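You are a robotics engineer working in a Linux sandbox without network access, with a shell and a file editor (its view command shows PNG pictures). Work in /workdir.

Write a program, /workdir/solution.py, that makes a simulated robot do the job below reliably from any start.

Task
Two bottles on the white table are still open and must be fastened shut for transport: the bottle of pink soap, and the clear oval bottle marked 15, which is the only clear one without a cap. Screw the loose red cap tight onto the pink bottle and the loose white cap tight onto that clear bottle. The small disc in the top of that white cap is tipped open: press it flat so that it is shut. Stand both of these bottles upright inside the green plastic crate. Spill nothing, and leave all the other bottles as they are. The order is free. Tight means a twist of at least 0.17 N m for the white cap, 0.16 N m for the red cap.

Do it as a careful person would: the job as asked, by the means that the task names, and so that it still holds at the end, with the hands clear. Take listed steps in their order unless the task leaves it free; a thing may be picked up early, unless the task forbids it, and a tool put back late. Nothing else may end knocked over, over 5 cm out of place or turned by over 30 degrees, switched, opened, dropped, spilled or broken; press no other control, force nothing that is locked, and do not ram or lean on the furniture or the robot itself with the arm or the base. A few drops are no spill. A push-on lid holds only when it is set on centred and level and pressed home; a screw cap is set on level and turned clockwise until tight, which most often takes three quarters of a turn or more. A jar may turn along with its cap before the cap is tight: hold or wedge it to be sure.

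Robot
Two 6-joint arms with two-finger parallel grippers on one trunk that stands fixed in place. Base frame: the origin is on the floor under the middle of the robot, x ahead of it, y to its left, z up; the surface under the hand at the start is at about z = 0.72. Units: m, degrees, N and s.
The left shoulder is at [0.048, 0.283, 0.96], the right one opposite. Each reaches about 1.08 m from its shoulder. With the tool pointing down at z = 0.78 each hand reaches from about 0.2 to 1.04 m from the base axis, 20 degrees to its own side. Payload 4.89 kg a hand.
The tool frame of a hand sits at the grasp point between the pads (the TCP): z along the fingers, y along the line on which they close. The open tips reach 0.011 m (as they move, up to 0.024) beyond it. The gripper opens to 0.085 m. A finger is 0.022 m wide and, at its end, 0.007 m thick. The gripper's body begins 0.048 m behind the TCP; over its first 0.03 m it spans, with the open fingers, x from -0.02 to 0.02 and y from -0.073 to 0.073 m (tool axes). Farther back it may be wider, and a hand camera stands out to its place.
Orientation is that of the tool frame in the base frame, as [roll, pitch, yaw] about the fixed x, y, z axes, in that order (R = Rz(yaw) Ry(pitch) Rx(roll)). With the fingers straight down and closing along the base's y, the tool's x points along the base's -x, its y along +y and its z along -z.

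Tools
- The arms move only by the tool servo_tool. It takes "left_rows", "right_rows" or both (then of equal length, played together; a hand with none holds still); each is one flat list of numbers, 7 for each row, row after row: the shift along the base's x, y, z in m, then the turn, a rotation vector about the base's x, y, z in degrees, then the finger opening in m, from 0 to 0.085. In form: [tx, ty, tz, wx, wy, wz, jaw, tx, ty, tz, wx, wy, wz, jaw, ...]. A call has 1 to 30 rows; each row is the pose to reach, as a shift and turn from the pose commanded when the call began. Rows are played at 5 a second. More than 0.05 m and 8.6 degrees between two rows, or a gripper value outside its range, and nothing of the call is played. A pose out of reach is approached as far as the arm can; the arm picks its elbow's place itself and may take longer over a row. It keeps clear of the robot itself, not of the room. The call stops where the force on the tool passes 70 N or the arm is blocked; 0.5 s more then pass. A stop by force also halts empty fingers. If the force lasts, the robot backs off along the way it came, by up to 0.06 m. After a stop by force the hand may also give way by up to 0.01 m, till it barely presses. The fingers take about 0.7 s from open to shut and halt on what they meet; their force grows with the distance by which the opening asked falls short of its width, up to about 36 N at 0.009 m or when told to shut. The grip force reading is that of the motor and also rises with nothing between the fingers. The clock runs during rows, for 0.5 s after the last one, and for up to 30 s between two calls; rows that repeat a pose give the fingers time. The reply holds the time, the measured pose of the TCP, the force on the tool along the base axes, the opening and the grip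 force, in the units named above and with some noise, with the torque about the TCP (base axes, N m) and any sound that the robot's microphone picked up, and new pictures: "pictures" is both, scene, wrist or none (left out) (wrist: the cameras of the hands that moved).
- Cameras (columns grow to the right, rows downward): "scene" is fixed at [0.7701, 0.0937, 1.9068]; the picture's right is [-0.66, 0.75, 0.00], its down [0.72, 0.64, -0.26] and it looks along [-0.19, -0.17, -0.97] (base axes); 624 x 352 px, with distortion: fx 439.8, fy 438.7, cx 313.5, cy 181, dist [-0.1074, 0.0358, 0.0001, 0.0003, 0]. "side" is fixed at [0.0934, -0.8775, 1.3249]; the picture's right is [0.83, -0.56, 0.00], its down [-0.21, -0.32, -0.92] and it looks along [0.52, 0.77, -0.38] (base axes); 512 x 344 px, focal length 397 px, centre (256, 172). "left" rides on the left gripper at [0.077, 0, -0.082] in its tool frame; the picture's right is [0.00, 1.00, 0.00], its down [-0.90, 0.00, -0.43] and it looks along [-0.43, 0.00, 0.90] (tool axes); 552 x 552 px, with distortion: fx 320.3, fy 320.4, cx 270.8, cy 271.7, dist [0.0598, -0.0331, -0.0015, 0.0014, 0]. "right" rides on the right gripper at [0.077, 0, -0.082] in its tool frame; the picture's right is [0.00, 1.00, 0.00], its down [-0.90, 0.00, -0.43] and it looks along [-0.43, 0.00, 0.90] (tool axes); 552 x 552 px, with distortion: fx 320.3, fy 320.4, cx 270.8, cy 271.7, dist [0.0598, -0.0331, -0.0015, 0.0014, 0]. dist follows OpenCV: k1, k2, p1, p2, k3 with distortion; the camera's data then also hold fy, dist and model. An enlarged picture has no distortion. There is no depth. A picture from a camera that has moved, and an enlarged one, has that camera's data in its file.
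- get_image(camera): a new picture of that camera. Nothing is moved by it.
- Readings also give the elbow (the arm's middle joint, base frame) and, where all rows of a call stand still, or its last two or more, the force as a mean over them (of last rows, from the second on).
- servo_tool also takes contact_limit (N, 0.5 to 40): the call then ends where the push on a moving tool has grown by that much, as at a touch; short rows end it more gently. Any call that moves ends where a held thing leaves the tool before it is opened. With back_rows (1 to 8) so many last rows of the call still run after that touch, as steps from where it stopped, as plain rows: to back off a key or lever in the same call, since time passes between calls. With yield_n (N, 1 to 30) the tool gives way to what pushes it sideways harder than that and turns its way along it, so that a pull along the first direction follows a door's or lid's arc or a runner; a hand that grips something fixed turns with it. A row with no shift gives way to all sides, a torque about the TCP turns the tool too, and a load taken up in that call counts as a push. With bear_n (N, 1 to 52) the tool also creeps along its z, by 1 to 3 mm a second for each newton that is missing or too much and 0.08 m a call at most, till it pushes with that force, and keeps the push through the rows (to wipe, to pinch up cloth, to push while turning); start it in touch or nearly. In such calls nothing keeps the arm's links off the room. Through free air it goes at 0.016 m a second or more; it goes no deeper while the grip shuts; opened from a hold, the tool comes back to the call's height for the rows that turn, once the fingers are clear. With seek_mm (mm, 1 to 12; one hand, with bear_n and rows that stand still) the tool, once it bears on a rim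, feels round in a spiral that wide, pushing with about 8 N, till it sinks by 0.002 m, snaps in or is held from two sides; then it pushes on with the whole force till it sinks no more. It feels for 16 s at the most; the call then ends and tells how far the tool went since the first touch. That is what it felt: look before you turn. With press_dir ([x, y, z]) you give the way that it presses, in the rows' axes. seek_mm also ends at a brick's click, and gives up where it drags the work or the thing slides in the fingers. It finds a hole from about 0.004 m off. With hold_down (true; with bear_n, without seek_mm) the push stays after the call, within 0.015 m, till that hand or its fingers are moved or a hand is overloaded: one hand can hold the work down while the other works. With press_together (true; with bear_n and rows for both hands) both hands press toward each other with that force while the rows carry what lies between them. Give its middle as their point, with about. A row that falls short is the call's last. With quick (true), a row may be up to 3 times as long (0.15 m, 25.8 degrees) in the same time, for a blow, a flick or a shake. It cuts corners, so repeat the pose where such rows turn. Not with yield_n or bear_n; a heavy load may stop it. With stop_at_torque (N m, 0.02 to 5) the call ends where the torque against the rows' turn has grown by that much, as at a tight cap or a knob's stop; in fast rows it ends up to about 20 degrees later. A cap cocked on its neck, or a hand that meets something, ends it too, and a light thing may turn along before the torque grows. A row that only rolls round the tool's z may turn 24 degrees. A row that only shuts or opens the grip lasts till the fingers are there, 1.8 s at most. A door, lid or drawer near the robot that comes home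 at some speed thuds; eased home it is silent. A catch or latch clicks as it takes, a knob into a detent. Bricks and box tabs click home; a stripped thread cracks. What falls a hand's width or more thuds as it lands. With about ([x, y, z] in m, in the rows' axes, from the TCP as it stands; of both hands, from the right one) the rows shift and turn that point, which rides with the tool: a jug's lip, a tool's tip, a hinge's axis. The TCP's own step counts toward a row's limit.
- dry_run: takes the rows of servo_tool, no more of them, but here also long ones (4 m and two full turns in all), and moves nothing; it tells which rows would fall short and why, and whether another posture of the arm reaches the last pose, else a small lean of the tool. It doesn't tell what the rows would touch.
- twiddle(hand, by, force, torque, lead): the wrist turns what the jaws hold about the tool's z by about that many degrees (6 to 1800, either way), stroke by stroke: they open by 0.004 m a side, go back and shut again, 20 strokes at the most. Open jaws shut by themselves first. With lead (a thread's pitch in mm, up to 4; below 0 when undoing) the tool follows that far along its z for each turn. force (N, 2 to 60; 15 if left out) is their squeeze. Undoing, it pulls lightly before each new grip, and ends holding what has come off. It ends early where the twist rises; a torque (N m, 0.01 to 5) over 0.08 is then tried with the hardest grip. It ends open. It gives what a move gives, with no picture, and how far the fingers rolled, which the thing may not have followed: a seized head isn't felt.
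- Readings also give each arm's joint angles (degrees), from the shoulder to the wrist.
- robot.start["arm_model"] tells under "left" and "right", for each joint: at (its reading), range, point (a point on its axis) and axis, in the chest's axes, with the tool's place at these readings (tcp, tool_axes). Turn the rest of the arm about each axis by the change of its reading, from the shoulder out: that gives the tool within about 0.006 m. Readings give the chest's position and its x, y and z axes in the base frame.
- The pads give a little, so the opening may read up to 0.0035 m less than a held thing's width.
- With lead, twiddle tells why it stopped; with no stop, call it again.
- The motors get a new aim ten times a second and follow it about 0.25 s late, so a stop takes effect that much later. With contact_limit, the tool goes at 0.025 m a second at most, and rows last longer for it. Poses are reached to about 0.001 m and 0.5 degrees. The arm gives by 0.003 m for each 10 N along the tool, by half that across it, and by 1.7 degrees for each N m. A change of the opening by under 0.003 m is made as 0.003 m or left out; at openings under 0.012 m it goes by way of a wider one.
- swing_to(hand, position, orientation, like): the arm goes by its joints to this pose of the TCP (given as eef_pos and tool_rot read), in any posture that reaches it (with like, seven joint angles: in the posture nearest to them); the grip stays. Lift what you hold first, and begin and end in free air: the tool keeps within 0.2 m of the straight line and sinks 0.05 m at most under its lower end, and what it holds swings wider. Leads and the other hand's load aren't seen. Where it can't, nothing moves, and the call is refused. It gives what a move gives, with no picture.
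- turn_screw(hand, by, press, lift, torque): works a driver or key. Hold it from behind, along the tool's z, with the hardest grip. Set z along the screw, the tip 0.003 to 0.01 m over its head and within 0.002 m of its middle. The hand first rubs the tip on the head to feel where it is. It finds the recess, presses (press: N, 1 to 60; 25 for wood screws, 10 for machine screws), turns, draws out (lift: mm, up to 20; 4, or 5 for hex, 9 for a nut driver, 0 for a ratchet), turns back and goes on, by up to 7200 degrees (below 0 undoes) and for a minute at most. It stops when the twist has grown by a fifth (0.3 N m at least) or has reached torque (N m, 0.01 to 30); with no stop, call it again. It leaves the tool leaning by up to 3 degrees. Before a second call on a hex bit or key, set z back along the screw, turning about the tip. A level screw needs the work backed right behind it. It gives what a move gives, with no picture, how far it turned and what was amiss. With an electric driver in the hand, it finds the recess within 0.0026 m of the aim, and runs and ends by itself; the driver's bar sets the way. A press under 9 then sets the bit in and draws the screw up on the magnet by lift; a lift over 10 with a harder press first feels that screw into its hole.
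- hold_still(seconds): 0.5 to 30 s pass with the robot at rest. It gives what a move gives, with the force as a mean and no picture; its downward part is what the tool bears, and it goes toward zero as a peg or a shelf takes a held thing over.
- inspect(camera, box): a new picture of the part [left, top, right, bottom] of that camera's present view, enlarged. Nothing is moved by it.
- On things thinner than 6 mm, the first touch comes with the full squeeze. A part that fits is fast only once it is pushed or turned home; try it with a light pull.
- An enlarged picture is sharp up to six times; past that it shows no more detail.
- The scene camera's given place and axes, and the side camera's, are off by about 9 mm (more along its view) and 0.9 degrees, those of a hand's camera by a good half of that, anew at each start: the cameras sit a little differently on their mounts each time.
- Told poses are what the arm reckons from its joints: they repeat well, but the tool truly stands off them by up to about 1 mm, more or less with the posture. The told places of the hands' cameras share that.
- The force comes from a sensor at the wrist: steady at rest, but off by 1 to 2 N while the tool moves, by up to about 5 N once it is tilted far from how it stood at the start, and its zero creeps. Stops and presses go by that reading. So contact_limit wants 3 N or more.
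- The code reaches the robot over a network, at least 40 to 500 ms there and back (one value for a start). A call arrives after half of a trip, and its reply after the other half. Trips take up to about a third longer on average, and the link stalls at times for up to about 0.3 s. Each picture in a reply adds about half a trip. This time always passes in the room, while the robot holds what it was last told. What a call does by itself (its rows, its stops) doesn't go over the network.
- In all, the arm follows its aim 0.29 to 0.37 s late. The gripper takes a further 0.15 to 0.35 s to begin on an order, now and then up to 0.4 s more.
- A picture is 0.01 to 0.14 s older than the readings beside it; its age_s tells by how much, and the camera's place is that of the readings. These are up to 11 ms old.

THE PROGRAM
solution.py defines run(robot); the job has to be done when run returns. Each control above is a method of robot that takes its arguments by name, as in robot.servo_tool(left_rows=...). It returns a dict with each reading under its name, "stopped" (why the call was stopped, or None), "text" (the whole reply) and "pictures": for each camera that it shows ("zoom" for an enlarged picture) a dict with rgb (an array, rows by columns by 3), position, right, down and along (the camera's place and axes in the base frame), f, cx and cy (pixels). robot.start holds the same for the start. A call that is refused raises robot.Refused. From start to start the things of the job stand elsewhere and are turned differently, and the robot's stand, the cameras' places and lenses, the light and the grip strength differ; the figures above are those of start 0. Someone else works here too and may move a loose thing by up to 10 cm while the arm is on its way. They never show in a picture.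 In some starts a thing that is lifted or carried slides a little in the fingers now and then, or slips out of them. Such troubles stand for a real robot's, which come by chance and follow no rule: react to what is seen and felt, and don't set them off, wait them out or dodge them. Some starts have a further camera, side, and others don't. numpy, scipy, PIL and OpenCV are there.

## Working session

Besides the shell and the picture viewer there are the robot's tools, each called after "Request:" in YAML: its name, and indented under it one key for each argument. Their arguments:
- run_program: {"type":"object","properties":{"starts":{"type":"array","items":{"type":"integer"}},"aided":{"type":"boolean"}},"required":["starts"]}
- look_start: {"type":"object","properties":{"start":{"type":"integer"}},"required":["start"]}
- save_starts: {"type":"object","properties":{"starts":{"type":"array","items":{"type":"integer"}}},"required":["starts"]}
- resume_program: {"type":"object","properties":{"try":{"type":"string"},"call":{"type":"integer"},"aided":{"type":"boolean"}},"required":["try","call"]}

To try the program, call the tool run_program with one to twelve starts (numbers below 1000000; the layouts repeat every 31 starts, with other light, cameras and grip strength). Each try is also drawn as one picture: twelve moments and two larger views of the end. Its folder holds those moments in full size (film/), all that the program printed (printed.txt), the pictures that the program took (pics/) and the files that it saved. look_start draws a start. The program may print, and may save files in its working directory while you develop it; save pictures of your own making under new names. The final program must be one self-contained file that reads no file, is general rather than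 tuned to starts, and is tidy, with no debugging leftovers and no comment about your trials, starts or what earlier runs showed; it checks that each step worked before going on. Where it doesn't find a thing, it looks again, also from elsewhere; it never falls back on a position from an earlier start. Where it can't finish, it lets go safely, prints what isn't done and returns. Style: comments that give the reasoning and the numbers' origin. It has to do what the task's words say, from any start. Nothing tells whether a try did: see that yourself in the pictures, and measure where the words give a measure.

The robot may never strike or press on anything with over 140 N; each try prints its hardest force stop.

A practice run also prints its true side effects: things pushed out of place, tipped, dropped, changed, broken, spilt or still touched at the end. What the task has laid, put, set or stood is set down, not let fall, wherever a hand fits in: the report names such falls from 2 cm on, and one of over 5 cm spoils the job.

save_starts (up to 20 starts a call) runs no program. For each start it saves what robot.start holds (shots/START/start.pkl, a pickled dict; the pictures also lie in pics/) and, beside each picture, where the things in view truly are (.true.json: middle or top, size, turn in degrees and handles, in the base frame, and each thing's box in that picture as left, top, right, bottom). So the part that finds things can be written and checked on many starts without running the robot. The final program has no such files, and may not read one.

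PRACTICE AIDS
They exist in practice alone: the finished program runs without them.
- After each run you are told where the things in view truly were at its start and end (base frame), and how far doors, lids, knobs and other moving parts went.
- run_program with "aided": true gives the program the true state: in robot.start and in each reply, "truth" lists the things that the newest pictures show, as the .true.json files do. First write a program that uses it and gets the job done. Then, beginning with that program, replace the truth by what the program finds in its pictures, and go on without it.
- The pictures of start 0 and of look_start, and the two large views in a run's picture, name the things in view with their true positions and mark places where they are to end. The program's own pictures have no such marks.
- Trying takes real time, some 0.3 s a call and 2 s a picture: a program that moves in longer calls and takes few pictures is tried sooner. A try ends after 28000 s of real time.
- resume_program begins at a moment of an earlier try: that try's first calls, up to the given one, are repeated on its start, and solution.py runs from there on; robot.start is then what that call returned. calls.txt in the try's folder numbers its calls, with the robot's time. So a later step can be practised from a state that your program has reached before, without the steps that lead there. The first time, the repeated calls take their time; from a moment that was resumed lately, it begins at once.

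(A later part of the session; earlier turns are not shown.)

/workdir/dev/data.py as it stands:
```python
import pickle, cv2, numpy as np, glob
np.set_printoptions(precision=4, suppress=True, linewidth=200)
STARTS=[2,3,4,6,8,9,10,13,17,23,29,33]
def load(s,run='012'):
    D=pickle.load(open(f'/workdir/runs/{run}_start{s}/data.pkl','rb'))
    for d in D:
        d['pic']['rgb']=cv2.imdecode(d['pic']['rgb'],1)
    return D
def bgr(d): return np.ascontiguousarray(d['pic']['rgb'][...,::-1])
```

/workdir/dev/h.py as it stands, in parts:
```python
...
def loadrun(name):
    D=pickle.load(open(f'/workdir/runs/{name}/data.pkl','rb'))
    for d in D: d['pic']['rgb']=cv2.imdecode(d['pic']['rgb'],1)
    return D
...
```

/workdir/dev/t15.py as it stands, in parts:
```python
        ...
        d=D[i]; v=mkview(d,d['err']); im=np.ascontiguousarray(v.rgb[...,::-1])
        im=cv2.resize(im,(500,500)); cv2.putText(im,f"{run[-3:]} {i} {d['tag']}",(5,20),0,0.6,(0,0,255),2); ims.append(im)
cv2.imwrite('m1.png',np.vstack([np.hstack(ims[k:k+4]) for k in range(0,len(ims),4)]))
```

```bash
cd /workdir; cat src/50_job.py
```

```text
def cap_grip(thing, yaw, tilt=0.0):
    """The pose that grips an upright cap, loose or on its bottle, by its upper seven tenths."""
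    lean = np.radians(tilt)
    pads = thing.anchor + (0.008 * np.cos(lean) + 0.011 * abs(np.sin(lean)) - 0.7 * thing.head.height) * UP
    return backed(pose(pads, yaw, tilt), tip_reach(2 * thing.head.long) - 0.008)


def body_grip(foot, yaw):
    """The pose that holds a bottle at half its height, from the side and 30 degrees from above."""
    return pose(foot + 0.075 * UP - 0.006 * heading(yaw), yaw, 60.0)


def turning_grips(arm, thing):
    """Grips on a fallen thing, as (pose, tilt after the turn, width): first those from which the
    hand can tilt it upright, then those from which it can at least be laid flat."""
    shape, axis, facing = thing.shape, thing.frame[:, 2], arm.facing(thing.middle)
    lean = np.degrees(np.arccos(np.clip(axis[2], -1, 1)))
    ways = [bearing(axis)] if lean < 170 else facing + np.arange(0, 360, 20)
    holds = [(thing.middle, shape.long)]
    if lean < 50 and isinstance(thing, Bottle):  # held by its cap, a bottle that lies flatter would swing down
        holds.insert(0, (thing.middle + (shape.height - thing.head.height) / 2 * axis, thing.head.long))
    for turn, height_after in ((lean, shape.height / 2), (lean - 90, shape.short)):
        tilts = sorted((tilt for tilt in np.arange(-60, 61, 7.5) if abs(tilt + turn) < 61), key=lambda tilt: abs(tilt + turn / 2))
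        for (point, radius), tilt, way, sense in product(holds, tilts, ways, (1, -1)):
            # The tips go a little past the middle, and stay 3 mm off the table before and after the turn.
            depth, leans = min(0.01, radius / 3), np.radians([tilt, tilt + turn])
            rise = 0.003 + depth * np.cos(leans) + 0.011 * np.abs(np.sin(leans)) - [-np.min(shape.skin @ thing.frame[2]) + shape.height / 2 * axis[2], height_after]
            up_after = np.cos(np.radians(turn)) * UP + np.sin(np.radians(turn)) * heading(way)
            pads = pose(point + np.maximum(rise, 0) @ [UP, up_after], wrap(way + 90 - 90 * sense, facing), sense * tilt)
            yield backed(pads, tip_reach(2 * radius) - depth), sense * (tilt + turn), 2 * radius


def way_in(grip):
    """The poses through which a hand comes to a grip."""
    ready = drawn_out(grip)
    return [*np.linspace(at_height(ready, SAFE), ready, 4), *np.linspace(ready, grip, 9)]


class Planner:
    """Chooses grips and spots that leave room round hands, forearms and loads."""

    def __init__(self, scene):
        self.scene = scene

    def room_for(self, arm, poses, jaw, but):
        hand = hand_balls(jaw)
        return min(self.scene.room(arm.balls(where, hand), but) for where in poses)

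    def roomiest(self, arm, thing, grips, jaw):
        """The first of these grips that leaves 0.008 m of room, else the roomiest; with its room."""
        found = []
        for grip in grips:
            found.append((self.room_for(arm, way_in(grip), jaw, thing), grip))
            if found[-1][0] >= 0.008:
                break
        return best(found)

    def pick(self, arm, cap):
        """The least tilted grip on a loose cap."""
        options = product((0, 10, -10, 20, -20, 30, -30), sorted(range(-160, 161, 10), key=abs))
        return self.roomiest(arm, cap, (cap_grip(cap, arm.facing(cap.foot) + turn, tilt) for tilt, turn in options), 0.05)

    def grip_near(self, arm, bottle, turn):
        """A grip on a bottle's cap, as near as may be to this turn from the wrist's mid roll."""
        turns = sorted(np.arange(-70.0, 71.0, 10.0), key=lambda other: abs(other - turn))
        return self.roomiest(arm, bottle, (cap_grip(bottle, arm.facing(bottle.foot) + other) for other in turns), 0.05)

    def is_free(self, foot, thing, room):
        post = beads(foot, foot + thing.shape.height * UP, thing.shape.long)
        return self.scene.is_bare(foot, thing.shape.long + 0.025) and self.scene.room(post, thing) > room

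    def station(self, bottle, left, right):
        """A spot where the left hand can hold the bottle while the right one turns the cap, and the left's yaw."""
        middle = np.array([0.52, 0.22, TABLE])  # both arms reach all within 0.14 m of this point with ease
        spots = [foot for foot in [bottle.foot, *(middle + grid(0.14, 0.02))] if apart(foot, middle) <= 0.141]
        options = sorted(product(spots, (-90.0, -75.0, -105.0, -60.0, -120.0)),
                         key=lambda option: apart(option[0], bottle.foot) + 0.5 * apart(option[0], middle) + 0.0005 * abs(option[1] + 90))
        for foot, yaw in options:
            cap = shifted(cap_grip(bottle, right.facing(foot)), foot - bottle.foot)
            if (self.is_free(foot, bottle, 0.03) and self.room_for(left, way_in(body_grip(foot, yaw)), 0.085, bottle) > 0.015
                    and self.room_for(right, [*way_in(cap), at_height(cap, OVER_RIM)], 0.085, bottle) > 0.015):
                return foot, yaw
        raise Trouble(f"there is no free spot to hold the {bottle.name} at")

    def berth(self, arm, load, yaw):
        """The hand's pose for a spot in one half of the crate, well clear of the walls and the other bottle."""
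        crate, bottle = self.scene.crate, load.thing
        spots = [(np.hypot(abs(along) - 0.07, across), self.scene.ground(crate.foot + crate.frame @ [along, across, 0]))
                 for along in np.arange(-0.13, 0.131, 0.02) for across in np.arange(-0.08, 0.081, 0.02)]
        for _, foot in sorted(spots, key=lambda spot: spot[0] + 0.05 * apart(spot[1], arm.shoulder)):
            goal = load.hand(foot, yaw, 0.0)
            if self.scene.room(load.balls(goal), bottle) > 0.035 and self.room_for(arm, [goal, at_height(goal, OVER_RIM)], 0.05, bottle) > 0.015:
                return goal
        raise Trouble("no free spot in the crate is in reach")

    def height(self, load, start, goal):
        """The least height at which hand and load get from over one pose to over the other."""
        hand = hand_balls(2 * load.thing.shape.long)
        wanted = min(0.022, self.scene.room(load.balls(start), load.thing) - 0.003)
        for z in np.arange(max(start[2], goal[2]) + 0.025, 1.15, 0.015):
            way = np.linspace(at_height(start, z), at_height(goal, z), 25)
            balls = np.vstack([load.balls(where) for where in way])
            if (self.scene.room(balls, load.thing) > wanted and balls[:, 2].min() > TABLE + 0.018
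                    and min(self.scene.room(load.arm.balls(where, hand), load.thing) for where in way) > 0.003):
                return z
        raise Trouble(f"there is no way to carry the {load.thing.name}")

    def turn(self, arm, thing):
        """A grip on a fallen thing, a goal for it on open table, and the width that is gripped."""
        spots = sorted(np.array([0.54, 0.16, TABLE]) + grid(0.18, 0.03), key=lambda spot: apart(spot, thing.middle))
        spots = [spot for spot in spots if self.is_free(spot, thing, 0.08)] or [spot for spot in spots if self.is_free(spot, thing, 0.03)]
        for grip, tilt, width in turning_grips(arm, thing):
            jaw, load = min(0.085, width + 0.02), Load(arm, thing, grip)
            if self.room_for(arm, way_in(grip), jaw, None) > 0.002:
                for spot, turn in product(spots[:20], sorted(range(-330, 331, 30), key=abs)):
                    goal = load.resting(spot, grip[3] + turn, tilt)
                    if self.room_for(arm, [goal], jaw, thing) > 0.012 and self.room_for(arm, way_in(goal), jaw, thing) > 0.012:
                        return grip, goal, width
        raise Trouble(f"there is no room to stand the {thing.name} up")


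class Job:
    """The steps of the job. Each checks its outcome and raises Trouble where that is amiss."""

    def __init__(self, robot):
        link = Link(robot)
        self.left, self.right = Arm(link, "left"), Arm(link, "right")
        self.scene = Scene()
        self.eyes, self.plan = Eyes(self.scene, self.left, self.right), Planner(self.scene)
        self.load = None

    def close_on(self, arm, thing, grip, width):
        """Go the last way to a grip, feeling for anything in the way, and shut the fingers."""
        arm.move(backed(grip, 0.03), 0.02)
        if arm.move(grip, 0.005, contact_limit=6):
            raise Trouble(f"the fingers met something on their way to the {thing.name}")
        found = arm.grip(0.0)
        if not width - 0.009 < found < width + 0.003:
            raise Trouble(f"the fingers read {found:.4f} m on the {thing.name}, not {width:.4f}")

    def take_cap(self, arm, thing, yaw, tilt=0.0):
        """Come down along the fingers on a cap, loose or on its bottle, look from close by, and grip it."""
        arm.grip(0.05)
        if not isinstance(thing, Bottle):
            arm.travel(drawn_out(cap_grip(thing, yaw, tilt)))
            self.eyes.look_round(arm, thing)
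            self.eyes.glance(arm, thing)
            arm.move(backed(cap_grip(thing, yaw, tilt), 0.05), 0.03)
        else:
            arm.travel(backed(cap_grip(thing, yaw), 0.06))
        self.eyes.glance(arm, thing)
        self.close_on(arm, thing, cap_grip(thing, yaw, tilt), 2 * thing.head.long)

    def lift_bottle(self, arm, bottle, turn):
        """Take a bottle by its cap; its weight, about 2 N or more, shows that the thread holds."""
        room, grip = self.plan.grip_near(arm, bottle, turn)
        if room < -0.002:
            raise Trouble(f"there is no room to grip the {bottle.name}")
        arm.travel(at_height(grip, SAFE))
        empty = arm.weigh()
        self.take_cap(arm, bottle, grip[3])
        self.load = Load(arm, bottle, arm.where)
        arm.move(shifted(arm.where, 0.008 * UP), 0.004)
        weight = empty - arm.weigh()
        say("weight", bottle.name, round(weight, 2))
        if weight < 0.8:
            bottle.reach(CAPPED)
            raise Trouble(f"the {bottle.name} did not come up with its cap")

    def carry(self, goal):
        """Bring the load over this pose of the hand, no higher than it has to be."""
        arm = self.load.arm
        z = self.plan.height(self.load, arm.where, goal)
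        arm.move(at_height(arm.where, z), 0.025)
        arm.move(at_height(goal, z), 0.025)

    def set_down(self, goal):
        """Lower the load till it is felt to stand, and let go. It may have slid some way down the fingers."""
        load, arm = self.load, self.load.arm
        arm.move(shifted(goal, 0.02 * UP), 0.025)
        touched = arm.move(shifted(goal, -0.01 * UP), 0.003, contact_limit=4)
        say("touch down", touched, ((arm.where - goal)[:3] * 1000).round(1))
        load.thing.put(*load.placed(arm.where), 0.004)
        load.thing.settle(self.scene.ground(load.thing.middle))
        self.load = None
        arm.let_go()
        if not touched:
            raise Trouble(f"the {load.thing.name} was not felt to touch down")

    def put_cap_on(self, bottle):
        arm, cap = self.left, bottle.cap
        room, grip = self.plan.pick(arm, cap)
        say("pick", cap.name, grip, "room", round(room, 4))
        if room < 0.001:
            raise Trouble(f"there is no room to grip the {cap.name}")
        self.right.park()
        self.take_cap(arm, cap, *grip[3:])
        load = self.load = Load(arm, cap, arm.where)
        arm.move(drawn_out(load.home), 0.025)
        # With the same roll as at the pick, what error the camera has left is the same for cap and neck.
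        yaw, tilt = grip[3] - arm.facing(grip) + arm.facing(bottle.foot), grip[4]
        arm.travel(pose([*bottle.foot[:2], SAFE], yaw), 0.03)
        self.eyes.glance(arm, bottle, load=load)
        arm.move(load.hand(bottle.anchor + 0.025 * UP, yaw, tilt), 0.02)
        self.eyes.follow_slide(load)
        bottle.reach(CAPPED)
        # The cap has about 1 mm of play. Where it lands on the neck's rim, it is lifted and tried next to that.
        neck = bottle.foot + bottle.bare.height * UP
        for aside in [np.zeros(3)] + [radius * heading(yaw + turn) for radius in (0.0012, 0.0024) for turn in (0, 180, 60, 240, 120, 300)]:
            onto = load.hand(neck + aside, yaw, tilt)
            for height in (0.006, 0.003):  # the second step takes up what the first one missed
                arm.move(shifted(onto, height * UP), 0.01)
            arm.move(shifted(onto, -0.02 * UP), 0.002, contact_limit=4)
            depth = onto[2] - arm.where[2]
            say("set on depth", round(depth * 1000, 1), "aside", aside * 1000)
            if depth > 0.006:
                break
            arm.move(shifted(arm.where, 0.008 * UP), 0.01)
        if not 0.006 < depth < 0.018:
            bottle.reach(OPEN)
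            raise Trouble(f"the {cap.name} went {depth:.4f} m over the neck")
        self.load, bottle.doubt = None, 0.002
        arm.let_go()

    def run_down(self, bottle):
        """Turn the cap down, under a light push, till the bottle turns with it: the thread is one turn long."""
        arm = self.left
        self.right.park()
        for _ in range(2):
            self.take_cap(arm, bottle, arm.facing(bottle.foot) + 150.0)
            before = arm.where
            arm.roll(-300.0, bear_n=8)
            say("run down", ((arm.where - before)[:3] * 1000).round(1), arm.read("torque"))
            arm.let_go()
            bottle.reach(THREADED)
            self.eyes.refind_turned(arm, bottle)

    def bring_to_station(self, bottle):
        """Stand the bottle where both hands reach it; tell the yaw at which the left one can hold it there."""
        arm = self.left
        self.right.park()
        foot, yaw = self.plan.station(bottle, self.left, self.right)
        # The oval bottle is held by its broad faces.
        turn = wrap(2 * (yaw - bearing(bottle.frame[:, 0]))) / 2 if bottle.shape.long > bottle.shape.short else 0.0
        say("station", foot, yaw, turn)
        if apart(foot, bottle.foot) > 0.005 or abs(turn) > 8.0:
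            self.lift_bottle(arm, bottle, -turn / 2)
            goal = self.load.hand(foot, arm.where[3] + turn, 0.0)
            self.carry(goal)
            self.set_down(goal)
        return yaw

    def hold(self, bottle):
        """Grip the bottle's body with the left hand."""
        arm, yaw = self.left, self.bring_to_station(bottle)
        arm.travel(pose([*bottle.foot[:2], SAFE], yaw))
        self.eyes.look_round(arm, bottle)
        self.eyes.glance(arm, bottle)
        arm.grip(0.085)
        ready = drawn_out(body_grip(bottle.foot, yaw))
        arm.travel(pose([*ready[:2], SAFE], yaw))
        arm.move(at_height(ready, SAFE))
        arm.move(ready, 0.03)
        self.eyes.glance(arm, bottle)
        self.close_on(arm, bottle, body_grip(bottle.foot, yaw), 2 * bottle.shape.short)
        bottle.doubt = 0.004

    def tighten(self, bottle):
        """Turn the cap in small steps, reading the twist at rest, till it is twice what is asked."""
        arm, twist = self.right, 0.0
        for _ in range(3):
            self.take_cap(arm, bottle, arm.facing(bottle.foot) + 60.0)
            start, slack, twists = arm.where[3], arm.read("torque")[2], [0.0] * 3
            while twists[-1] < 2 * bottle.twist and start - arm.where[3] < 180.0:
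                arm.roll(-8.0 if twists[-1] < 0.1 else -3.0, 4.0)
                twists.append(arm.read("torque")[2] - slack)
                if min(twists[-3:]) > 1.4 * bottle.twist:  # a weak grip slips on the cap before that
                    break
            twist = min(twists[-2:]) if twists[-1] < 2 * bottle.twist else twists[-1]
            say("twist", np.round(twists[3:], 2), "after", round(arm.where[3] - start, 1), arm.read("force"), arm.read("grasp_force"))
            arm.let_go()
            bottle.doubt = 0.002
            if twist > 1.4 * bottle.twist:
                return bottle.reach(TIGHT)
        raise Trouble(f"the {bottle.cap.name} reached only {twist:.2f} N m")

    def shut_disc(self, bottle):
        """Press the disc with the shut finger tips till they bear on the cap's rim, twice and crosswise."""
        arm = self.right
        for _ in range(3):
            arm.grip(0.0)
            for turn in (-45.0, 45.0):
                flat = pose(bottle.anchor + tip_reach(0.0) * UP, arm.facing(bottle.foot) + turn)
                arm.travel(shifted(flat, 0.02 * UP), 0.02)
                if not arm.move(shifted(flat, -0.005 * UP), 0.003, contact_limit=4):
                    raise Trouble("the fingers did not meet the disc")
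                first = arm.where[2]
                arm.play([STILL] * 6, bear_n=44)  # a disc may take up to 40 N
                say("press", round((first - flat[2]) * 1000, 1), round((arm.where[2] - flat[2]) * 1000, 1), arm.read("force"))
                arm.move(shifted(flat, 0.04 * UP), 0.01)
            arm.grip(0.05)
            if self.eyes.disc_is_flat(arm, bottle):
                return
        raise Trouble("the disc does not stay shut")

    def fasten(self, bottle):
        self.hold(bottle)
        if not self.eyes.cameras[self.right].learnt:
            self.eyes.circle(self.right, bottle)
        if bottle.stage < TIGHT:
            self.tighten(bottle)
        if bottle.disc:
            self.shut_disc(bottle)
        bottle.reach(SHUT)
        self.left.let_go()
        bottle.doubt = 0.004
        self.left.park()

    def put_in_crate(self, bottle):
        arm = self.right
        if not arm.reaches([*bottle.foot[:2], OVER_RIM]):
            self.bring_to_station(bottle)
        self.eyes.check_crate()
        self.lift_bottle(arm, bottle, 0.0)
        goal = self.plan.berth(arm, self.load, arm.where[3])
        self.carry(goal)
        # The rim and the other bottle's top are within 0.04 m under the load: feel the way past them.
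        if arm.move(shifted(arm.where, -0.04 * UP), 0.005, contact_limit=5):
            raise Trouble(f"the {bottle.name} met something on its way into the crate")
        self.set_down(goal)
        self.eyes.glance(arm, bottle)
        bottle.reach(CRATED)

    def stand_up(self, thing):
        """Tilt a fallen thing upright, or a step towards it: a cap on its head needs two quarter turns."""
        arm = self.eyes.arm_for(thing)
        grip, goal, width = self.plan.turn(arm, thing)
        say("turn", thing.name, thing.frame[:, 2], grip, goal)
        arm.grip(min(0.085, width + 0.02))
        arm.travel(at_height(drawn_out(grip), SAFE))
        arm.move(drawn_out(grip), 0.03)
        before = thing.middle
        self.eyes.glance(arm, thing)
        self.close_on(arm, thing, shifted(grip, thing.middle - before), width)
        self.load = Load(arm, thing, arm.where)
        self.carry(goal)
        self.set_down(goal)
        thing.doubt = 0.008
        arm.park()
        self.eyes.confirm(thing)

    def urgency(self, bottle):
        """Open bottles are capped first, so that nothing can spill; a hemmed-in cap waits till there is room."""
        if bottle.stage == OPEN:
            room, grip = self.plan.pick(self.left, bottle.cap)
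            return 1.0 if room >= 0.008 and not grip[4] else 3.0 - min(room, 0.008) + 1e-4 * abs(grip[4])
        return 0.0 if bottle.stage == CAPPED else 2.5 - 0.1 * bottle.stage - 0.01 * bottle.disc

    def work(self):
        steps = {OPEN: self.put_cap_on, CAPPED: self.run_down, THREADED: self.fasten, TIGHT: self.fasten, SHUT: self.put_in_crate}
        for _ in range(14):  # four steps a bottle, and some to spare for what has fallen
            fallen = [thing for thing in self.scene.things if not thing.stands]
            waiting = [bottle for bottle in self.scene.bottles if bottle.stage != CRATED]
            if fallen:
                self.stand_up(fallen[0])
            elif waiting:
                bottle = min(waiting, key=self.urgency)
                steps[bottle.stage](bottle)
        self.eyes.check_crate()
        for bottle in self.scene.bottles:  # the second bottle might have upset the first
            self.eyes.confirm(bottle)
            if bottle.stage != CRATED:
                raise Trouble(f"the {bottle.name} does not stand in the crate")
        self.make_safe()

    def make_safe(self):
        """Put back what a hand still holds, and take both hands clear."""
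        load = self.load
        if load and load.arm.read("gripper_width") > 0.015:
            load.arm.move(shifted(load.arm.where, 0.02 * UP), 0.01)
            load.thing.put(*load.placed(load.home), 0.004)
            self.carry(load.home)
            self.set_down(load.home)
        elif load:
            load.thing.put(*load.placed(load.arm.where), 0.007)
        self.load = None
        for arm in (self.right, self.left):
            if arm.where[2] < SAFE - 0.01:
                arm.let_go()
            arm.park()


def run(robot):
    job = Job(robot)
    for _ in range(10):  # whatever goes wrong, the work goes on from a fresh look at the table
        try:
            job.make_safe()
            job.eyes.survey()
            job.work()
            print("Both bottles are shut and stand in the crate.")
            return
        except Trouble as trouble:
            print(f"Starting over from a fresh look: {trouble}.")
            report(job, trouble)
    with suppress(Trouble):
        job.make_safe()
    left = ("put its cap on", "screw its cap down", "tighten its cap", "shut its disc", "stand it in the crate")
    for bottle in job.scene.bottles:
        steps = [step for stage, step in enumerate(left) if stage >= bottle.stage and (bottle.disc or stage != TIGHT)]
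        print(f"Not done for the {bottle.name}: {', '.join(steps) or 'the last check that it stands in the crate'}.")
```

```bash
cd /workdir; cat dev/hooks.py dev/flip.py dev/h.py dev/t14.py; ls runs/019_start118
```

```text
import pickle, time, traceback
np.set_printoptions(precision=4, suppress=True, linewidth=200)
LOG=[]; TRACE=[]; DATA=[]; TRUTH={}; NOW=[0]
def say(*a):
    LOG.append(f'{NOW[0]:6.1f} '+' '.join(str(round(x,3) if isinstance(x,float) else x) for x in a)); TRACE.append('### '+LOG[-1])
_call=Link.call
def _traced(self,control,**a):
    rep=_call(self,control,**a); NOW[0]=self.readings['t']
    for t in rep.get('truth') or []:
        if t['centre'][0]<0.85: TRUTH[t['name']]=t
    if control=='servo_tool':
        for side in ('left','right'):
            if side+'_rows' in a:
                r=np.reshape(a[side+'_rows'],(-1,7)); o={k:v for k,v in a.items() if 'rows' not in k}
                extra=[l for l in rep['text'].split('\n') if not l.startswith(('left','right','chest','t:','ok'))]
                TRACE.append(f"#{len([x for x in TRACE if not x.startswith('###')])+1} {rep['t']} {side} n{len(r)} {r[-1].round(4).tolist()} {o} -> {rep[side+'_eef_pos']} {rep[side+'_tool_rot']} F{rep[side+'_force']} T{rep[side+'_torque']} w{rep[side+'_gripper_width']} {extra}")
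    else: TRACE.append(f"#{len([x for x in TRACE if not x.startswith('###')])+1} {control} {a}")
    return rep
Link.call=_traced
_look=Camera.look
def _looked(self,*a,**k):
    import sys
    v=_look(self,*a,**k); arm=self.arm; p=arm.link.readings['pictures']['zoom']; f=sys._getframe(1); th=f.f_locals.get('thing') or f.f_locals.get('bottle') or getattr(f.f_locals.get('load'),'thing',None)
    DATA.append(dict(tag=f.f_code.co_name,by=f.f_back.f_code.co_name,side=arm.side,t=NOW[0],pos=arm.read('eef_pos'),rot=arm.rotation.as_matrix(),jaw=arm.jaw,width=arm.read('gripper_width'),err=self.state[:6].copy(),learnt=self.learnt,
        thing=th and dict(name=th.name,foot=th.foot,frame=th.frame,stage=getattr(th,'stage',None)),pic={**p,'rgb':cv2.imencode('.jpg',p['rgb'],[1,97,cv2.IMWRITE_JPEG_SAMPLING_FACTOR,cv2.IMWRITE_JPEG_SAMPLING_FACTOR_444])[1]},truth={k:dict(v) for k,v in TRUTH.items()}))
    say('pic',len(DATA)-1,DATA[-1]['tag']) if DATA[-1]['tag']!='glance' else None
    return v
Camera.look=_looked
_cam=Camera.__init__
def _caminit(self,arm):
    if arm.side not in (arm.link.readings.get('pictures') or {}): arm.link.call('get_image',camera=arm.side)
    _cam(self,arm)
Camera.__init__=_caminit
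def report(job,trouble):
    say('TROUBLE',trouble,job.left.where,job.right.where); print('   t',NOW[0],'pic',len(DATA),[f.name for f in traceback.extract_tb(trouble.__traceback__)][1:])
_run=run
def run(robot):
    try: _run(robot)
    except Exception as e:
        print(traceback.format_exc()[-900:])
    open('trace.txt','w').write('\n'.join(TRACE)); open('log.txt','w').write('\n'.join(LOG)); pickle.dump(DATA,open('data.pkl','wb'))
    print('t',NOW[0],'cpu',round(time.process_time()),'pics',len(DATA))


def _flip(robot):
    job = Job(robot)
    job.make_safe(); job.eyes.survey()
    for b in job.scene.bottles:
        cap = b.cap
        try:
            cap.put(cap.foot + cap.shape.height * UP, np.diag([1., -1, -1]), 0.001)
            job.stand_up(cap); say("LYING", cap.frame[:, 2], TRUTH[cap.name])
            job.stand_up(cap); say("HEAD", cap.frame[:, 2], TRUTH[cap.name])
        except Trouble as t:
            print(t); report(job, t); job.make_safe()
_run = _flip
import sys,time; sys.path.insert(0,'/workdir/dev')
from data import *; from mont import montage
import os
for f in ('10_head','20_arm','30_things','40_vision'): exec(compile(open(f'/workdir/src/{f}.py').read(),f,'exec'))
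def mkview(d,err=np.zeros(6),jaw=None):
    p=dict(d['pic'])
    if p.get('dist') is not None:
        K=np.array([[p['f'],0,p['cx']],[0,p['fy'],p['cy']],[0,0,1]]); p['rgb']=cv2.undistort(p['rgb'],K,np.array(p['dist']))
    H=hand_balls(d.get('width',d['jaw']) if jaw is None else jaw); v=View(p,err,np.c_[d['pos']+H[:,:3]@d['rot'].T,H[:,3]]); v.rgb=p['rgb']; return v
def draw(v,shape,foot,frame=np.eye(3),im=None,col=(0,255,0),n=90):
    if im is None: im=np.ascontiguousarray(v.rgb[...,::-1]).copy(); im[v.clear==0]=(im[v.clear==0]*0.7+[60,0,0]).astype(np.uint8)
    X,_=shape.outline((v.eye-foot)@frame,n)
    for p in np.squeeze(v.pixels(foot+X@frame.T,np.zeros((1,3)))).T: cv2.circle(im,(int(p[0]*16),int(p[1]*16)),16,col,-1,cv2.LINE_AA,4)
    return im
def tfoot(t): return np.array([*t['centre'][:2],t.get('foot_top_z',[0.72])[0]])
SH={'red cap':RED_CAP,'white cap':WHITE_CAP,'pink soap bottle':PINK_BOTTLE,'oil bottle':OVAL_BOTTLE}
def loadrun(name):
    D=pickle.load(open(f'/workdir/runs/{name}/data.pkl','rb'))
    for d in D: d['pic']['rgb']=cv2.imdecode(d['pic']['rgb'],1)
    return D
TN={'pink bottle':'pink soap bottle','oval bottle':'oil bottle','red cap':'red cap','white cap':'white cap'}
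def shape_of(th):
    S=Scene()
    for b in S.bottles:
        if b.name==th['name']: return b.shape_at(th['stage'])
        if b.cap.name==th['name']: return b.cap.shape
from h import *
D=loadrun(sys.argv[1]); idx=eval(sys.argv[2]); ims=[]
for i in idx:
    d=D[i]; v=mkview(d,d['err']); im=np.ascontiguousarray(v.rgb[...,::-1])
    if d['thing'] and d['thing']['foot'] is not None:
        im=draw(v,shape_of(d['thing']),d['thing']['foot'],d['thing']['frame'])
        print(i,d['tag'],d['thing']['name'],d['truth'].get(TN[d['thing']['name']]))
    im=cv2.resize(im,(500,500)); cv2.putText(im,f"{i} {d['tag']}",(5,20),0,0.6,(0,0,255),2); ims.append(im)
while len(ims)%4: ims.append(ims[0]*0)
cv2.imwrite('m1.png',np.vstack([np.hstack(ims[k:k+4]) for k in range(0,len(ims),4)]))
calls.txt
data.pkl
film
film.png
log.txt
pics
printed.txt
solution.py
trace.txt
```

```bash
cd /workdir; for s in 118 119 124 114; do echo == $s; cut -c1-200 runs/019_start$s/log.txt | grep -v "^.*likely" | tail -n +18; done
```

```text
== 118
  37.9 glance left oval bottle 0.66 [ 0.1 -2.  -2.3] 7.0
  41.1 glance left oval bottle 0.57 [ 1.3  0.3 -2.1] 0.6
  44.5 glance left oval bottle 0.67 [ 0.  -0.2 -1.4] 0.3
  44.5 circle 0.57767063 [-0.0202  0.0377 -0.4195] [0. 0. 1.]
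  44.5 bare 0.57767063 capped 0.30548602
  44.5 candidate white cap [0.448 0.27  0.72 ] [0. 0. 1.]
  47.8 glance left white cap 0.76 [ 0.1 -1.5 -3.5] 7.0
  51.0 glance left white cap 0.79 [ 0.9 -0.1 -1.7] 0.5
  53.3 glance left white cap 0.84 [-0.4  0.6 -1.2] 0.3
  53.3 circle 0.76818913 [0.0125 0.0104 0.5754] [0. 0. 1.]
  53.3 crate 0.85 [ 0.631 -0.284  0.72 ] 102.0
  53.3 turn red cap [ 0.  0. -1.] [  0.471    0.1247   0.7473 -20.3451 -45.    ] [ 0.4323  0.097   0.7479  9.6549 45.    ]
  61.6 glance left red cap 0.84 [-0.   0.  -0.1] 1.0
  74.6 touch down True [-0.3 -0.6 -0.7]
  90.8 pic 17 circle
  93.1 pic 18 circle
  95.4 pic 19 circle
  95.4 circle 0.87532544 [-0.0787  0.0892  0.5018] [ 0.9837  0.1797 -0.0114]
  95.4 LYING [ 0.9837  0.1797 -0.0114] {'name': 'red cap', 'centre': [0.449, 0.106, 0.735], 'size': [0.03, 0.03, 0.019], 'yaw': -80.0, 'tilt': 90, 'foot_top_z': [0.714, 0.756]}
  95.4 turn red cap [ 0.9837  0.1797 -0.0114] [   0.4622    0.1083    0.7505 -169.6469   30.    ] [   0.4342    0.0971    0.7441 -169.6469  -60.6548]
 105.6 glance left red cap 0.99 [0.6 0.1 0.8] 1.0
 131.4 TROUBLE the left arm fell short of [   0.434    0.097    0.79  -169.647  -60.655] [   0.4358    0.0979    0.7906 -169.4834  -56.5001] [ 0.3498 -0.5498  1.1998 -0.3012  0.7   ]
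 140.7 touch down True [-0.4 -0.2 -0.1]
 150.5 turn white cap [ 0.  0. -1.] [  0.4603   0.2783   0.7475  37.5672 -45.    ] [ 0.4145  0.2667  0.7474 67.5672 45.    ]
 156.2 glance left white cap 0.72 [-0.9 -1.  -3.7] 1.0
 170.4 touch down True [-0.3  0.3 -1.4]
 184.4 pic 22 circle
 186.8 pic 23 circle
 189.1 pic 24 circle
 189.1 circle 0.74121803 [-0.1123  0.0457  0.0933] [ 0.3756  0.9267 -0.011 ]
 189.1 LYING [ 0.3671  0.9302 -0.0039] {'name': 'white cap', 'centre': [0.413, 0.286, 0.733], 'size': [0.026, 0.025, 0.022], 'yaw': -22.0, 'tilt': 90, 'foot_top_z': [0.72, 0.746]}
 189.1 turn white cap [ 0.3671  0.9302 -0.0039] [  0.4159   0.2967   0.7467  68.4643 -45.    ] [ 0.4146  0.2663  0.7475 68.4643 45.2217]
 194.3 glance left white cap 0.67 [-0.1 -0.5 -0.6] 1.0
 207.1 touch down True [ 0.3 -0.4 -0.1]
 220.9 glance left white cap 0.7 [-2.9 -1.8 -4. ] 8.0
 223.3 glance left white cap 0.65 [ 0.8  0.2 -3.6] 0.5
 225.6 glance left white cap 0.67 [-0.2  0.7 -3.7] 0.3
 225.6 circle 0.59591895 [0. 0. 0.] [ 0. -0.  1.]
 225.6 HEAD [ 0. -0.  1.] {'name': 'white cap', 'centre': [0.42, 0.28, 0.736], 'size': [0.026, 0.025, 0.022], 'yaw': -21.0, 'tilt': 180, 'foot_top_z': [0.725, 0.748]}
== 119
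  36.0 glance left oval bottle 0.67 [ 3.   1.7 -1. ] 7.0
  39.3 glance left oval bottle 0.6 [0.8 0.  0.5] 0.6
  41.7 glance left oval bottle 0.59 [-0.1 -0.2  0.1] 0.3
  41.7 circle 0.5787514 [0.1212 0.0713 0.6919] [0. 0. 1.]
  41.7 bare 0.5787514 capped 0.29958186
  41.7 candidate white cap [0.5   0.222 0.72 ] [0. 0. 1.]
  43.8 glance left white cap 0.75 [-1.3 -1.4 -4.3] 7.0
  46.1 glance left white cap 0.78 [ 0.6 -0.2 -1.2] 0.5
  48.4 glance left white cap 0.83 [-0.1  0.5 -1.3] 0.3
  48.4 circle 0.7824435 [-0.0479 -0.0378  0.8411] [0. 0. 1.]
  48.4 crate 0.86 [ 0.725 -0.353  0.72 ] 93.0
  48.4 turn red cap [ 0.  0. -1.] [  0.52     0.0896   0.7473  36.8407 -45.    ] [ 0.4356  0.0892  0.748  36.8407 45.    ]
  56.2 glance left red cap 0.84 [0.7 0.3 0.7] 1.0
  68.9 touch down True [-0.1  0.4  1.2]
  85.5 pic 17 circle
  87.8 pic 18 circle
  90.0 pic 19 circle
  90.0 circle 0.84317344 [-0.0505 -0.1153  0.1966] [ 0.8013  0.598  -0.018 ]
  90.0 LYING [ 0.8055  0.5925 -0.0087] {'name': 'red cap', 'centre': [0.45, 0.099, 0.735], 'size': [0.03, 0.03, 0.019], 'yaw': -53.0, 'tilt': 90, 'foot_top_z': [0.714, 0.756]}
  90.0 turn red cap [ 0.8055  0.5925 -0.0087] [  0.4644   0.1119   0.7478  36.3369 -45.    ] [ 0.4394  0.0922  0.7473 36.3369 45.4993]
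  95.0 glance left red cap 0.86 [1.  0.5 3. ] 1.0
 108.9 touch down True [0.2 0.8 1.4]
 124.0 glance left red cap 1.02 [0.3 0.4 2.1] 8.0
 126.3 glance left red cap 1.04 [-0.2  0.5  1.8] 0.5
 128.7 glance left red cap 1.02 [0.  0.  1.6] 0.3
 128.7 circle 1.0066276 [-0.0011  0.009   0.5756] [-0.  0.  1.]
 128.7 HEAD [-0.  0.  1.] {'name': 'red cap', 'centre': [0.451, 0.1, 0.73], 'size': [0.03, 0.03, 0.019], 'yaw': -15.0, 'tilt': 180, 'foot_top_z': [0.72, 0.739]}
 128.7 turn white cap [ 0.  0. -1.] [  0.5139   0.2194   0.7475  -8.1588 -45.    ] [ 0.4967  0.2147  0.7474 21.8412 45.    ]
 135.9 glance left white cap 0.72 [-0.4  0.1 -2.8] 1.0
 148.9 touch down True [ 0.8 -0.3  0.5]
 162.5 pic 25 circle
 164.8 pic 26 circle
 167.2 pic 27 circle
 167.2 circle 0.77267975 [-0.1602  0.0327 -0.1997] [ 0.9295  0.3681 -0.0225]
 167.2 LYING [ 0.9291  0.3696 -0.011 ] {'name': 'white cap', 'centre': [0.512, 0.219, 0.733], 'size': [0.026, 0.025, 0.022], 'yaw': -68.0, 'tilt': 90, 'foot_top_z': [0.72, 0.746]}
 167.2 turn white cap [ 0.9291  0.3696 -0.011 ] [ 0.5098  0.2194  0.7523 21.6945  0.    ] [ 0.5098  0.2199  0.7521 21.6945  0.6295]
 171.5 glance left white cap 0.75 [-1.3 -0.1  3.5] 1.0
 183.6 touch down True [ 0.6 -0.1  0.1]
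 196.9 pic 29 circle
 199.2 pic 30 circle
 201.5 pic 31 circle
 201.5 circle 0.8029129 [ 0.1878 -0.0013 -0.1816] [ 0.9297  0.3671 -0.0299]
 201.5 HEAD [ 0.9299  0.3655 -0.0414] {'name': 'white cap', 'centre': [0.512, 0.22, 0.733], 'size': [0.026, 0.025, 0.022], 'yaw': -68.0, 'tilt': 90, 'foot_top_z': [0.72, 0.746]}
== 124
  35.7 glance left oval bottle 0.47 [ 1.6 -1.6  0.1] 7.0
  38.1 glance left oval bottle 0.53 [-0.8 -0.5  3.9] 0.6
  40.4 glance left oval bottle 0.44 [-0.7 -0.7 -1.4] 0.3
  40.4 circle 0.4343439 [0.1323 0.0236 0.4213] [0. 0. 1.]
  40.4 bare 0.4343439 capped 0.2569246
  40.4 candidate white cap [0.496 0.222 0.72 ] [0. 0. 1.]
  42.1 glance left white cap 0.66 [ 1.8 -2.7 -3.6] 7.0
  45.4 glance left white cap 0.78 [ 1.  -0.1 -1.1] 0.5
  47.7 glance left white cap 0.81 [-0.1  0.4 -1.5] 0.3
  47.7 circle 0.71619177 [0.0049 0.0138 0.5755] [0. 0. 1.]
  47.7 crate 0.76 [ 0.675 -0.279  0.72 ] 21.0
  47.7 turn red cap [ 0.  0. -1.] [  0.519    0.088    0.7473  36.6293 -45.    ] [ 0.4956  0.0593  0.748  36.6293 45.    ]
  54.6 glance left red cap 0.85 [ 0.1 -0.1 -1.2] 1.0
  67.8 touch down True [ 0.4 -0.2 -0.9]
  83.2 pic 17 circle
  85.5 pic 18 circle
  87.8 pic 19 circle
  87.8 circle 0.8732958 [0. 0. 0.] [ 0.801   0.5986 -0.011 ]
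  87.8 LYING [ 0.801   0.5986 -0.011 ] {'name': 'red cap', 'centre': [0.51, 0.07, 0.735], 'size': [0.03, 0.03, 0.019], 'yaw': -53.0, 'tilt': 90, 'foot_top_z': [0.714, 0.756]}
  87.8 turn red cap [ 0.801   0.5986 -0.011 ] [  0.5233   0.0806   0.748   36.7701 -45.    ] [ 0.4995  0.0621  0.7472 36.7701 45.6331]
  92.8 glance left red cap 0.83 [0.8 0.3 0.9] 1.0
 106.0 touch down True [ 0.6  0.4 -0.4]
 121.6 glance left red cap 0.53 [2.8 2.2 3.9] 8.0
 123.9 glance left red cap 0.97 [-3.3 -1.5  0.7] 0.5
 126.2 glance left red cap 0.94 [ 0.2 -0.4  1.2] 0.5
 126.2 circle 0.91981286 [-0.0714 -0.0528  0.1884] [-0.  0.  1.]
 126.2 HEAD [-0.  0.  1.] {'name': 'red cap', 'centre': [0.511, 0.07, 0.73], 'size': [0.03, 0.03, 0.019], 'yaw': -18.0, 'tilt': 180, 'foot_top_z': [0.72, 0.739]}
 126.2 turn white cap [ 0.  0. -1.] [  0.5131   0.2179   0.7475  -8.3755 -45.    ] [  0.5421   0.2042   0.7474 -98.3755  45.    ]
 133.3 glance left white cap 0.83 [-1.1  0.2 -2.3] 1.0
 147.2 touch down True [ 0.2  0.1 -1.6]
 160.1 pic 25 circle
 162.4 pic 26 circle
 164.7 pic 27 circle
 164.7 circle 0.40544283 [0.0684 0.0705 0.6295] [-0.1074 -0.9601  0.2583]
 164.7 LYING [-0.1166 -0.9554  0.2711] {'name': 'white cap', 'centre': [0.535, 0.189, 0.733], 'size': [0.026, 0.025, 0.022], 'yaw': 172.0, 'tilt': 90, 'foot_top_z': [0.718, 0.748]}
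 164.7 turn white cap [-0.1166 -0.9554  0.2711] [  0.5309   0.1772   0.7451 -96.9591 -30.    ] [  0.5416   0.2034   0.7476 -96.9591  44.2676]
 173.3 glance left white cap 0.53 [ 0.8 -1.1  4.1] 1.0
 187.1 touch down True [1.1 0.  6.6]
 200.2 glance left white cap 0.48 [ 2.7 14.3 -4.7] 8.0
 203.5 glance left white cap 0.58 [-2.7 -4.3 -5.3] 0.4
 206.8 glance left white cap 0.51 [ 1.9 -5.1 -2.8] 0.4
 206.8 circle 0.38320002 [-1.123   5.4308 -3.6783] [-0. -0.  1.]
 206.8 HEAD [-0. -0.  1.] {'name': 'white cap', 'centre': [0.542, 0.2, 0.736], 'size': [0.026, 0.025, 0.022], 'yaw': -179.0, 'tilt': 180, 'foot_top_z': [0.725, 0.747]}
== 114
  32.3 glance left oval bottle 0.54 [ 0.6 -1.3  0.6] 7.0
  34.6 glance left oval bottle 0.64 [ 0.4  0.  -0. ] 0.6
  36.8 glance left oval bottle 0.64 [-0.3 -0.6 -1.5] 0.3
  36.8 circle 0.5613755 [-0.034   0.0513  0.199 ] [0. 0. 1.]
  36.8 bare 0.5613755 capped 0.26831695
  36.8 candidate white cap [0.496 0.222 0.72 ] [0. 0. 1.]
  38.6 glance left white cap 0.71 [ 2.4 -1.7 -4.8] 7.0
  41.7 glance left white cap 0.76 [ 0.2 -0.  -2.5] 0.5
  43.9 glance left white cap 0.82 [-0.5  0.6 -2.4] 0.3
  43.9 circle 0.73441535 [-0.0585 -0.0702  0.1872] [0. 0. 1.]
  43.9 crate 0.85 [ 0.606 -0.269  0.72 ] 107.0
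  43.9 turn red cap [ 0.  0. -1.] [  0.5192   0.0892   0.7473  36.7449 -45.    ] [ 0.4956  0.0592  0.748  36.7449 45.    ]
  50.5 glance left red cap 0.82 [ 0.  -0.1 -0.4] 1.0
  62.6 touch down True [-0.1 -0.1  1.4]
  77.8 pic 17 circle
  79.9 pic 18 circle
  82.1 pic 19 circle
  82.1 circle 0.803284 [ 0.0638 -0.1165  0.4983] [ 0.8134  0.5816 -0.0123]
  82.1 LYING [ 0.8134  0.5816 -0.0123] {'name': 'red cap', 'centre': [0.51, 0.069, 0.735], 'size': [0.03, 0.03, 0.019], 'yaw': -53.0, 'tilt': 90, 'foot_top_z': [0.714, 0.756]}
  82.1 turn red cap [ 0.8134  0.5816 -0.0123] [   0.5208    0.0792    0.7501 -144.4348   30.    ] [   0.497     0.0607    0.7441 -144.4348  -60.7028]
  91.5 glance left red cap 0.95 [ 0.1 -0.4  1.2] 1.0
 105.5 touch down True [ 0.3  0.  -0.2]
 121.6 glance left red cap 1.01 [-1.8  0.7  1.6] 8.0
 123.8 glance left red cap 1.03 [-0.1 -0.1  1.3] 0.5
 126.0 glance left red cap 1.03 [-0.2 -0.3  1.3] 0.3
 126.0 circle 0.98106 [0.0308 0.0224 0.1554] [-0.  0.  1.]
 126.0 HEAD [-0.  0.  1.] {'name': 'red cap', 'centre': [0.51, 0.069, 0.73], 'size': [0.03, 0.03, 0.019], 'yaw': -16.0, 'tilt': 180, 'foot_top_z': [0.72, 0.739]}
 126.0 turn white cap [ 0.  0. -1.] [  0.5132   0.2192   0.7475  -8.2248 -45.    ] [ 0.4967  0.2147  0.7474 21.7752 45.    ]
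 133.0 glance left white cap 0.71 [-1.3  0.1 -3.2] 1.0
 146.0 touch down True [ 0.3 -0.2  0.3]
 159.6 pic 25 circle
 161.8 pic 26 circle
 164.0 pic 27 circle
 164.0 circle 0.7161894 [0.0341 0.0449 0.2333] [ 0.9315  0.3637 -0.0053]
 164.0 LYING [ 0.9315  0.3637 -0.0053] {'name': 'white cap', 'centre': [0.512, 0.219, 0.733], 'size': [0.026, 0.025, 0.022], 'yaw': -68.0, 'tilt': 90, 'foot_top_z': [0.719, 0.747]}
 164.0 turn white cap [ 0.9315  0.3637 -0.0053] [  0.5221   0.2247   0.7466  21.3288 -45.    ] [ 0.4963  0.2146  0.7474 21.3288 45.3036]
 169.6 glance left white cap 0.6 [ 0.9 -0.2  3.1] 1.0
 182.1 touch down True [ 0.4 -0.3  0.5]
 195.5 glance left white cap 0.68 [-3.1 -0.8 -4.2] 8.0
 197.7 glance left white cap 0.67 [ 0.9 -0.1 -4.3] 0.4
 199.9 glance left white cap 0.64 [-0.5  1.2 -3.5] 0.3
 199.9 circle 0.5603206 [ 0.0458 -0.1602 -0.3873] [-0.  0.  1.]
 199.9 HEAD [-0.  0.  1.] {'name': 'white cap', 'centre': [0.51, 0.219, 0.736], 'size': [0.026, 0.025, 0.022], 'yaw': -78.0, 'tilt': 180, 'foot_top_z': [0.725, 0.748]}
```

```bash
cd /workdir/dev; cat > t18.py <<'E'
from h import *
ims=[]
for run,idx in eval(sys.argv[1]):
    D=loadrun(run)
    for i in idx:
        d=D[i]; im=np.ascontiguousarray(d['pic']['rgb'][...,::-1])
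        im=cv2.resize(im,(330,330)); cv2.putText(im,f"{run[-3:]} {i} {d['tag']}",(5,20),0,0.6,(0,0,255),2); ims.append(im)
n=int(sys.argv[2]) if len(sys.argv)>2 else 6
while len(ims)%n: ims.append(ims[0]*0)
cv2.imwrite('m1.png',np.vstack([np.hstack(ims[k:k+n]) for k in range(0,len(ims),n)]))
E
python3 t18.py "[('019_start114',[13,14,15,29,30,31]),('019_start114',[17,18,19,21,22,23]),('019_start114',[25,26,27,7,8,9]),('019_start124',[13,14,15,29,30,31])]"
```

```text
(no output)
```

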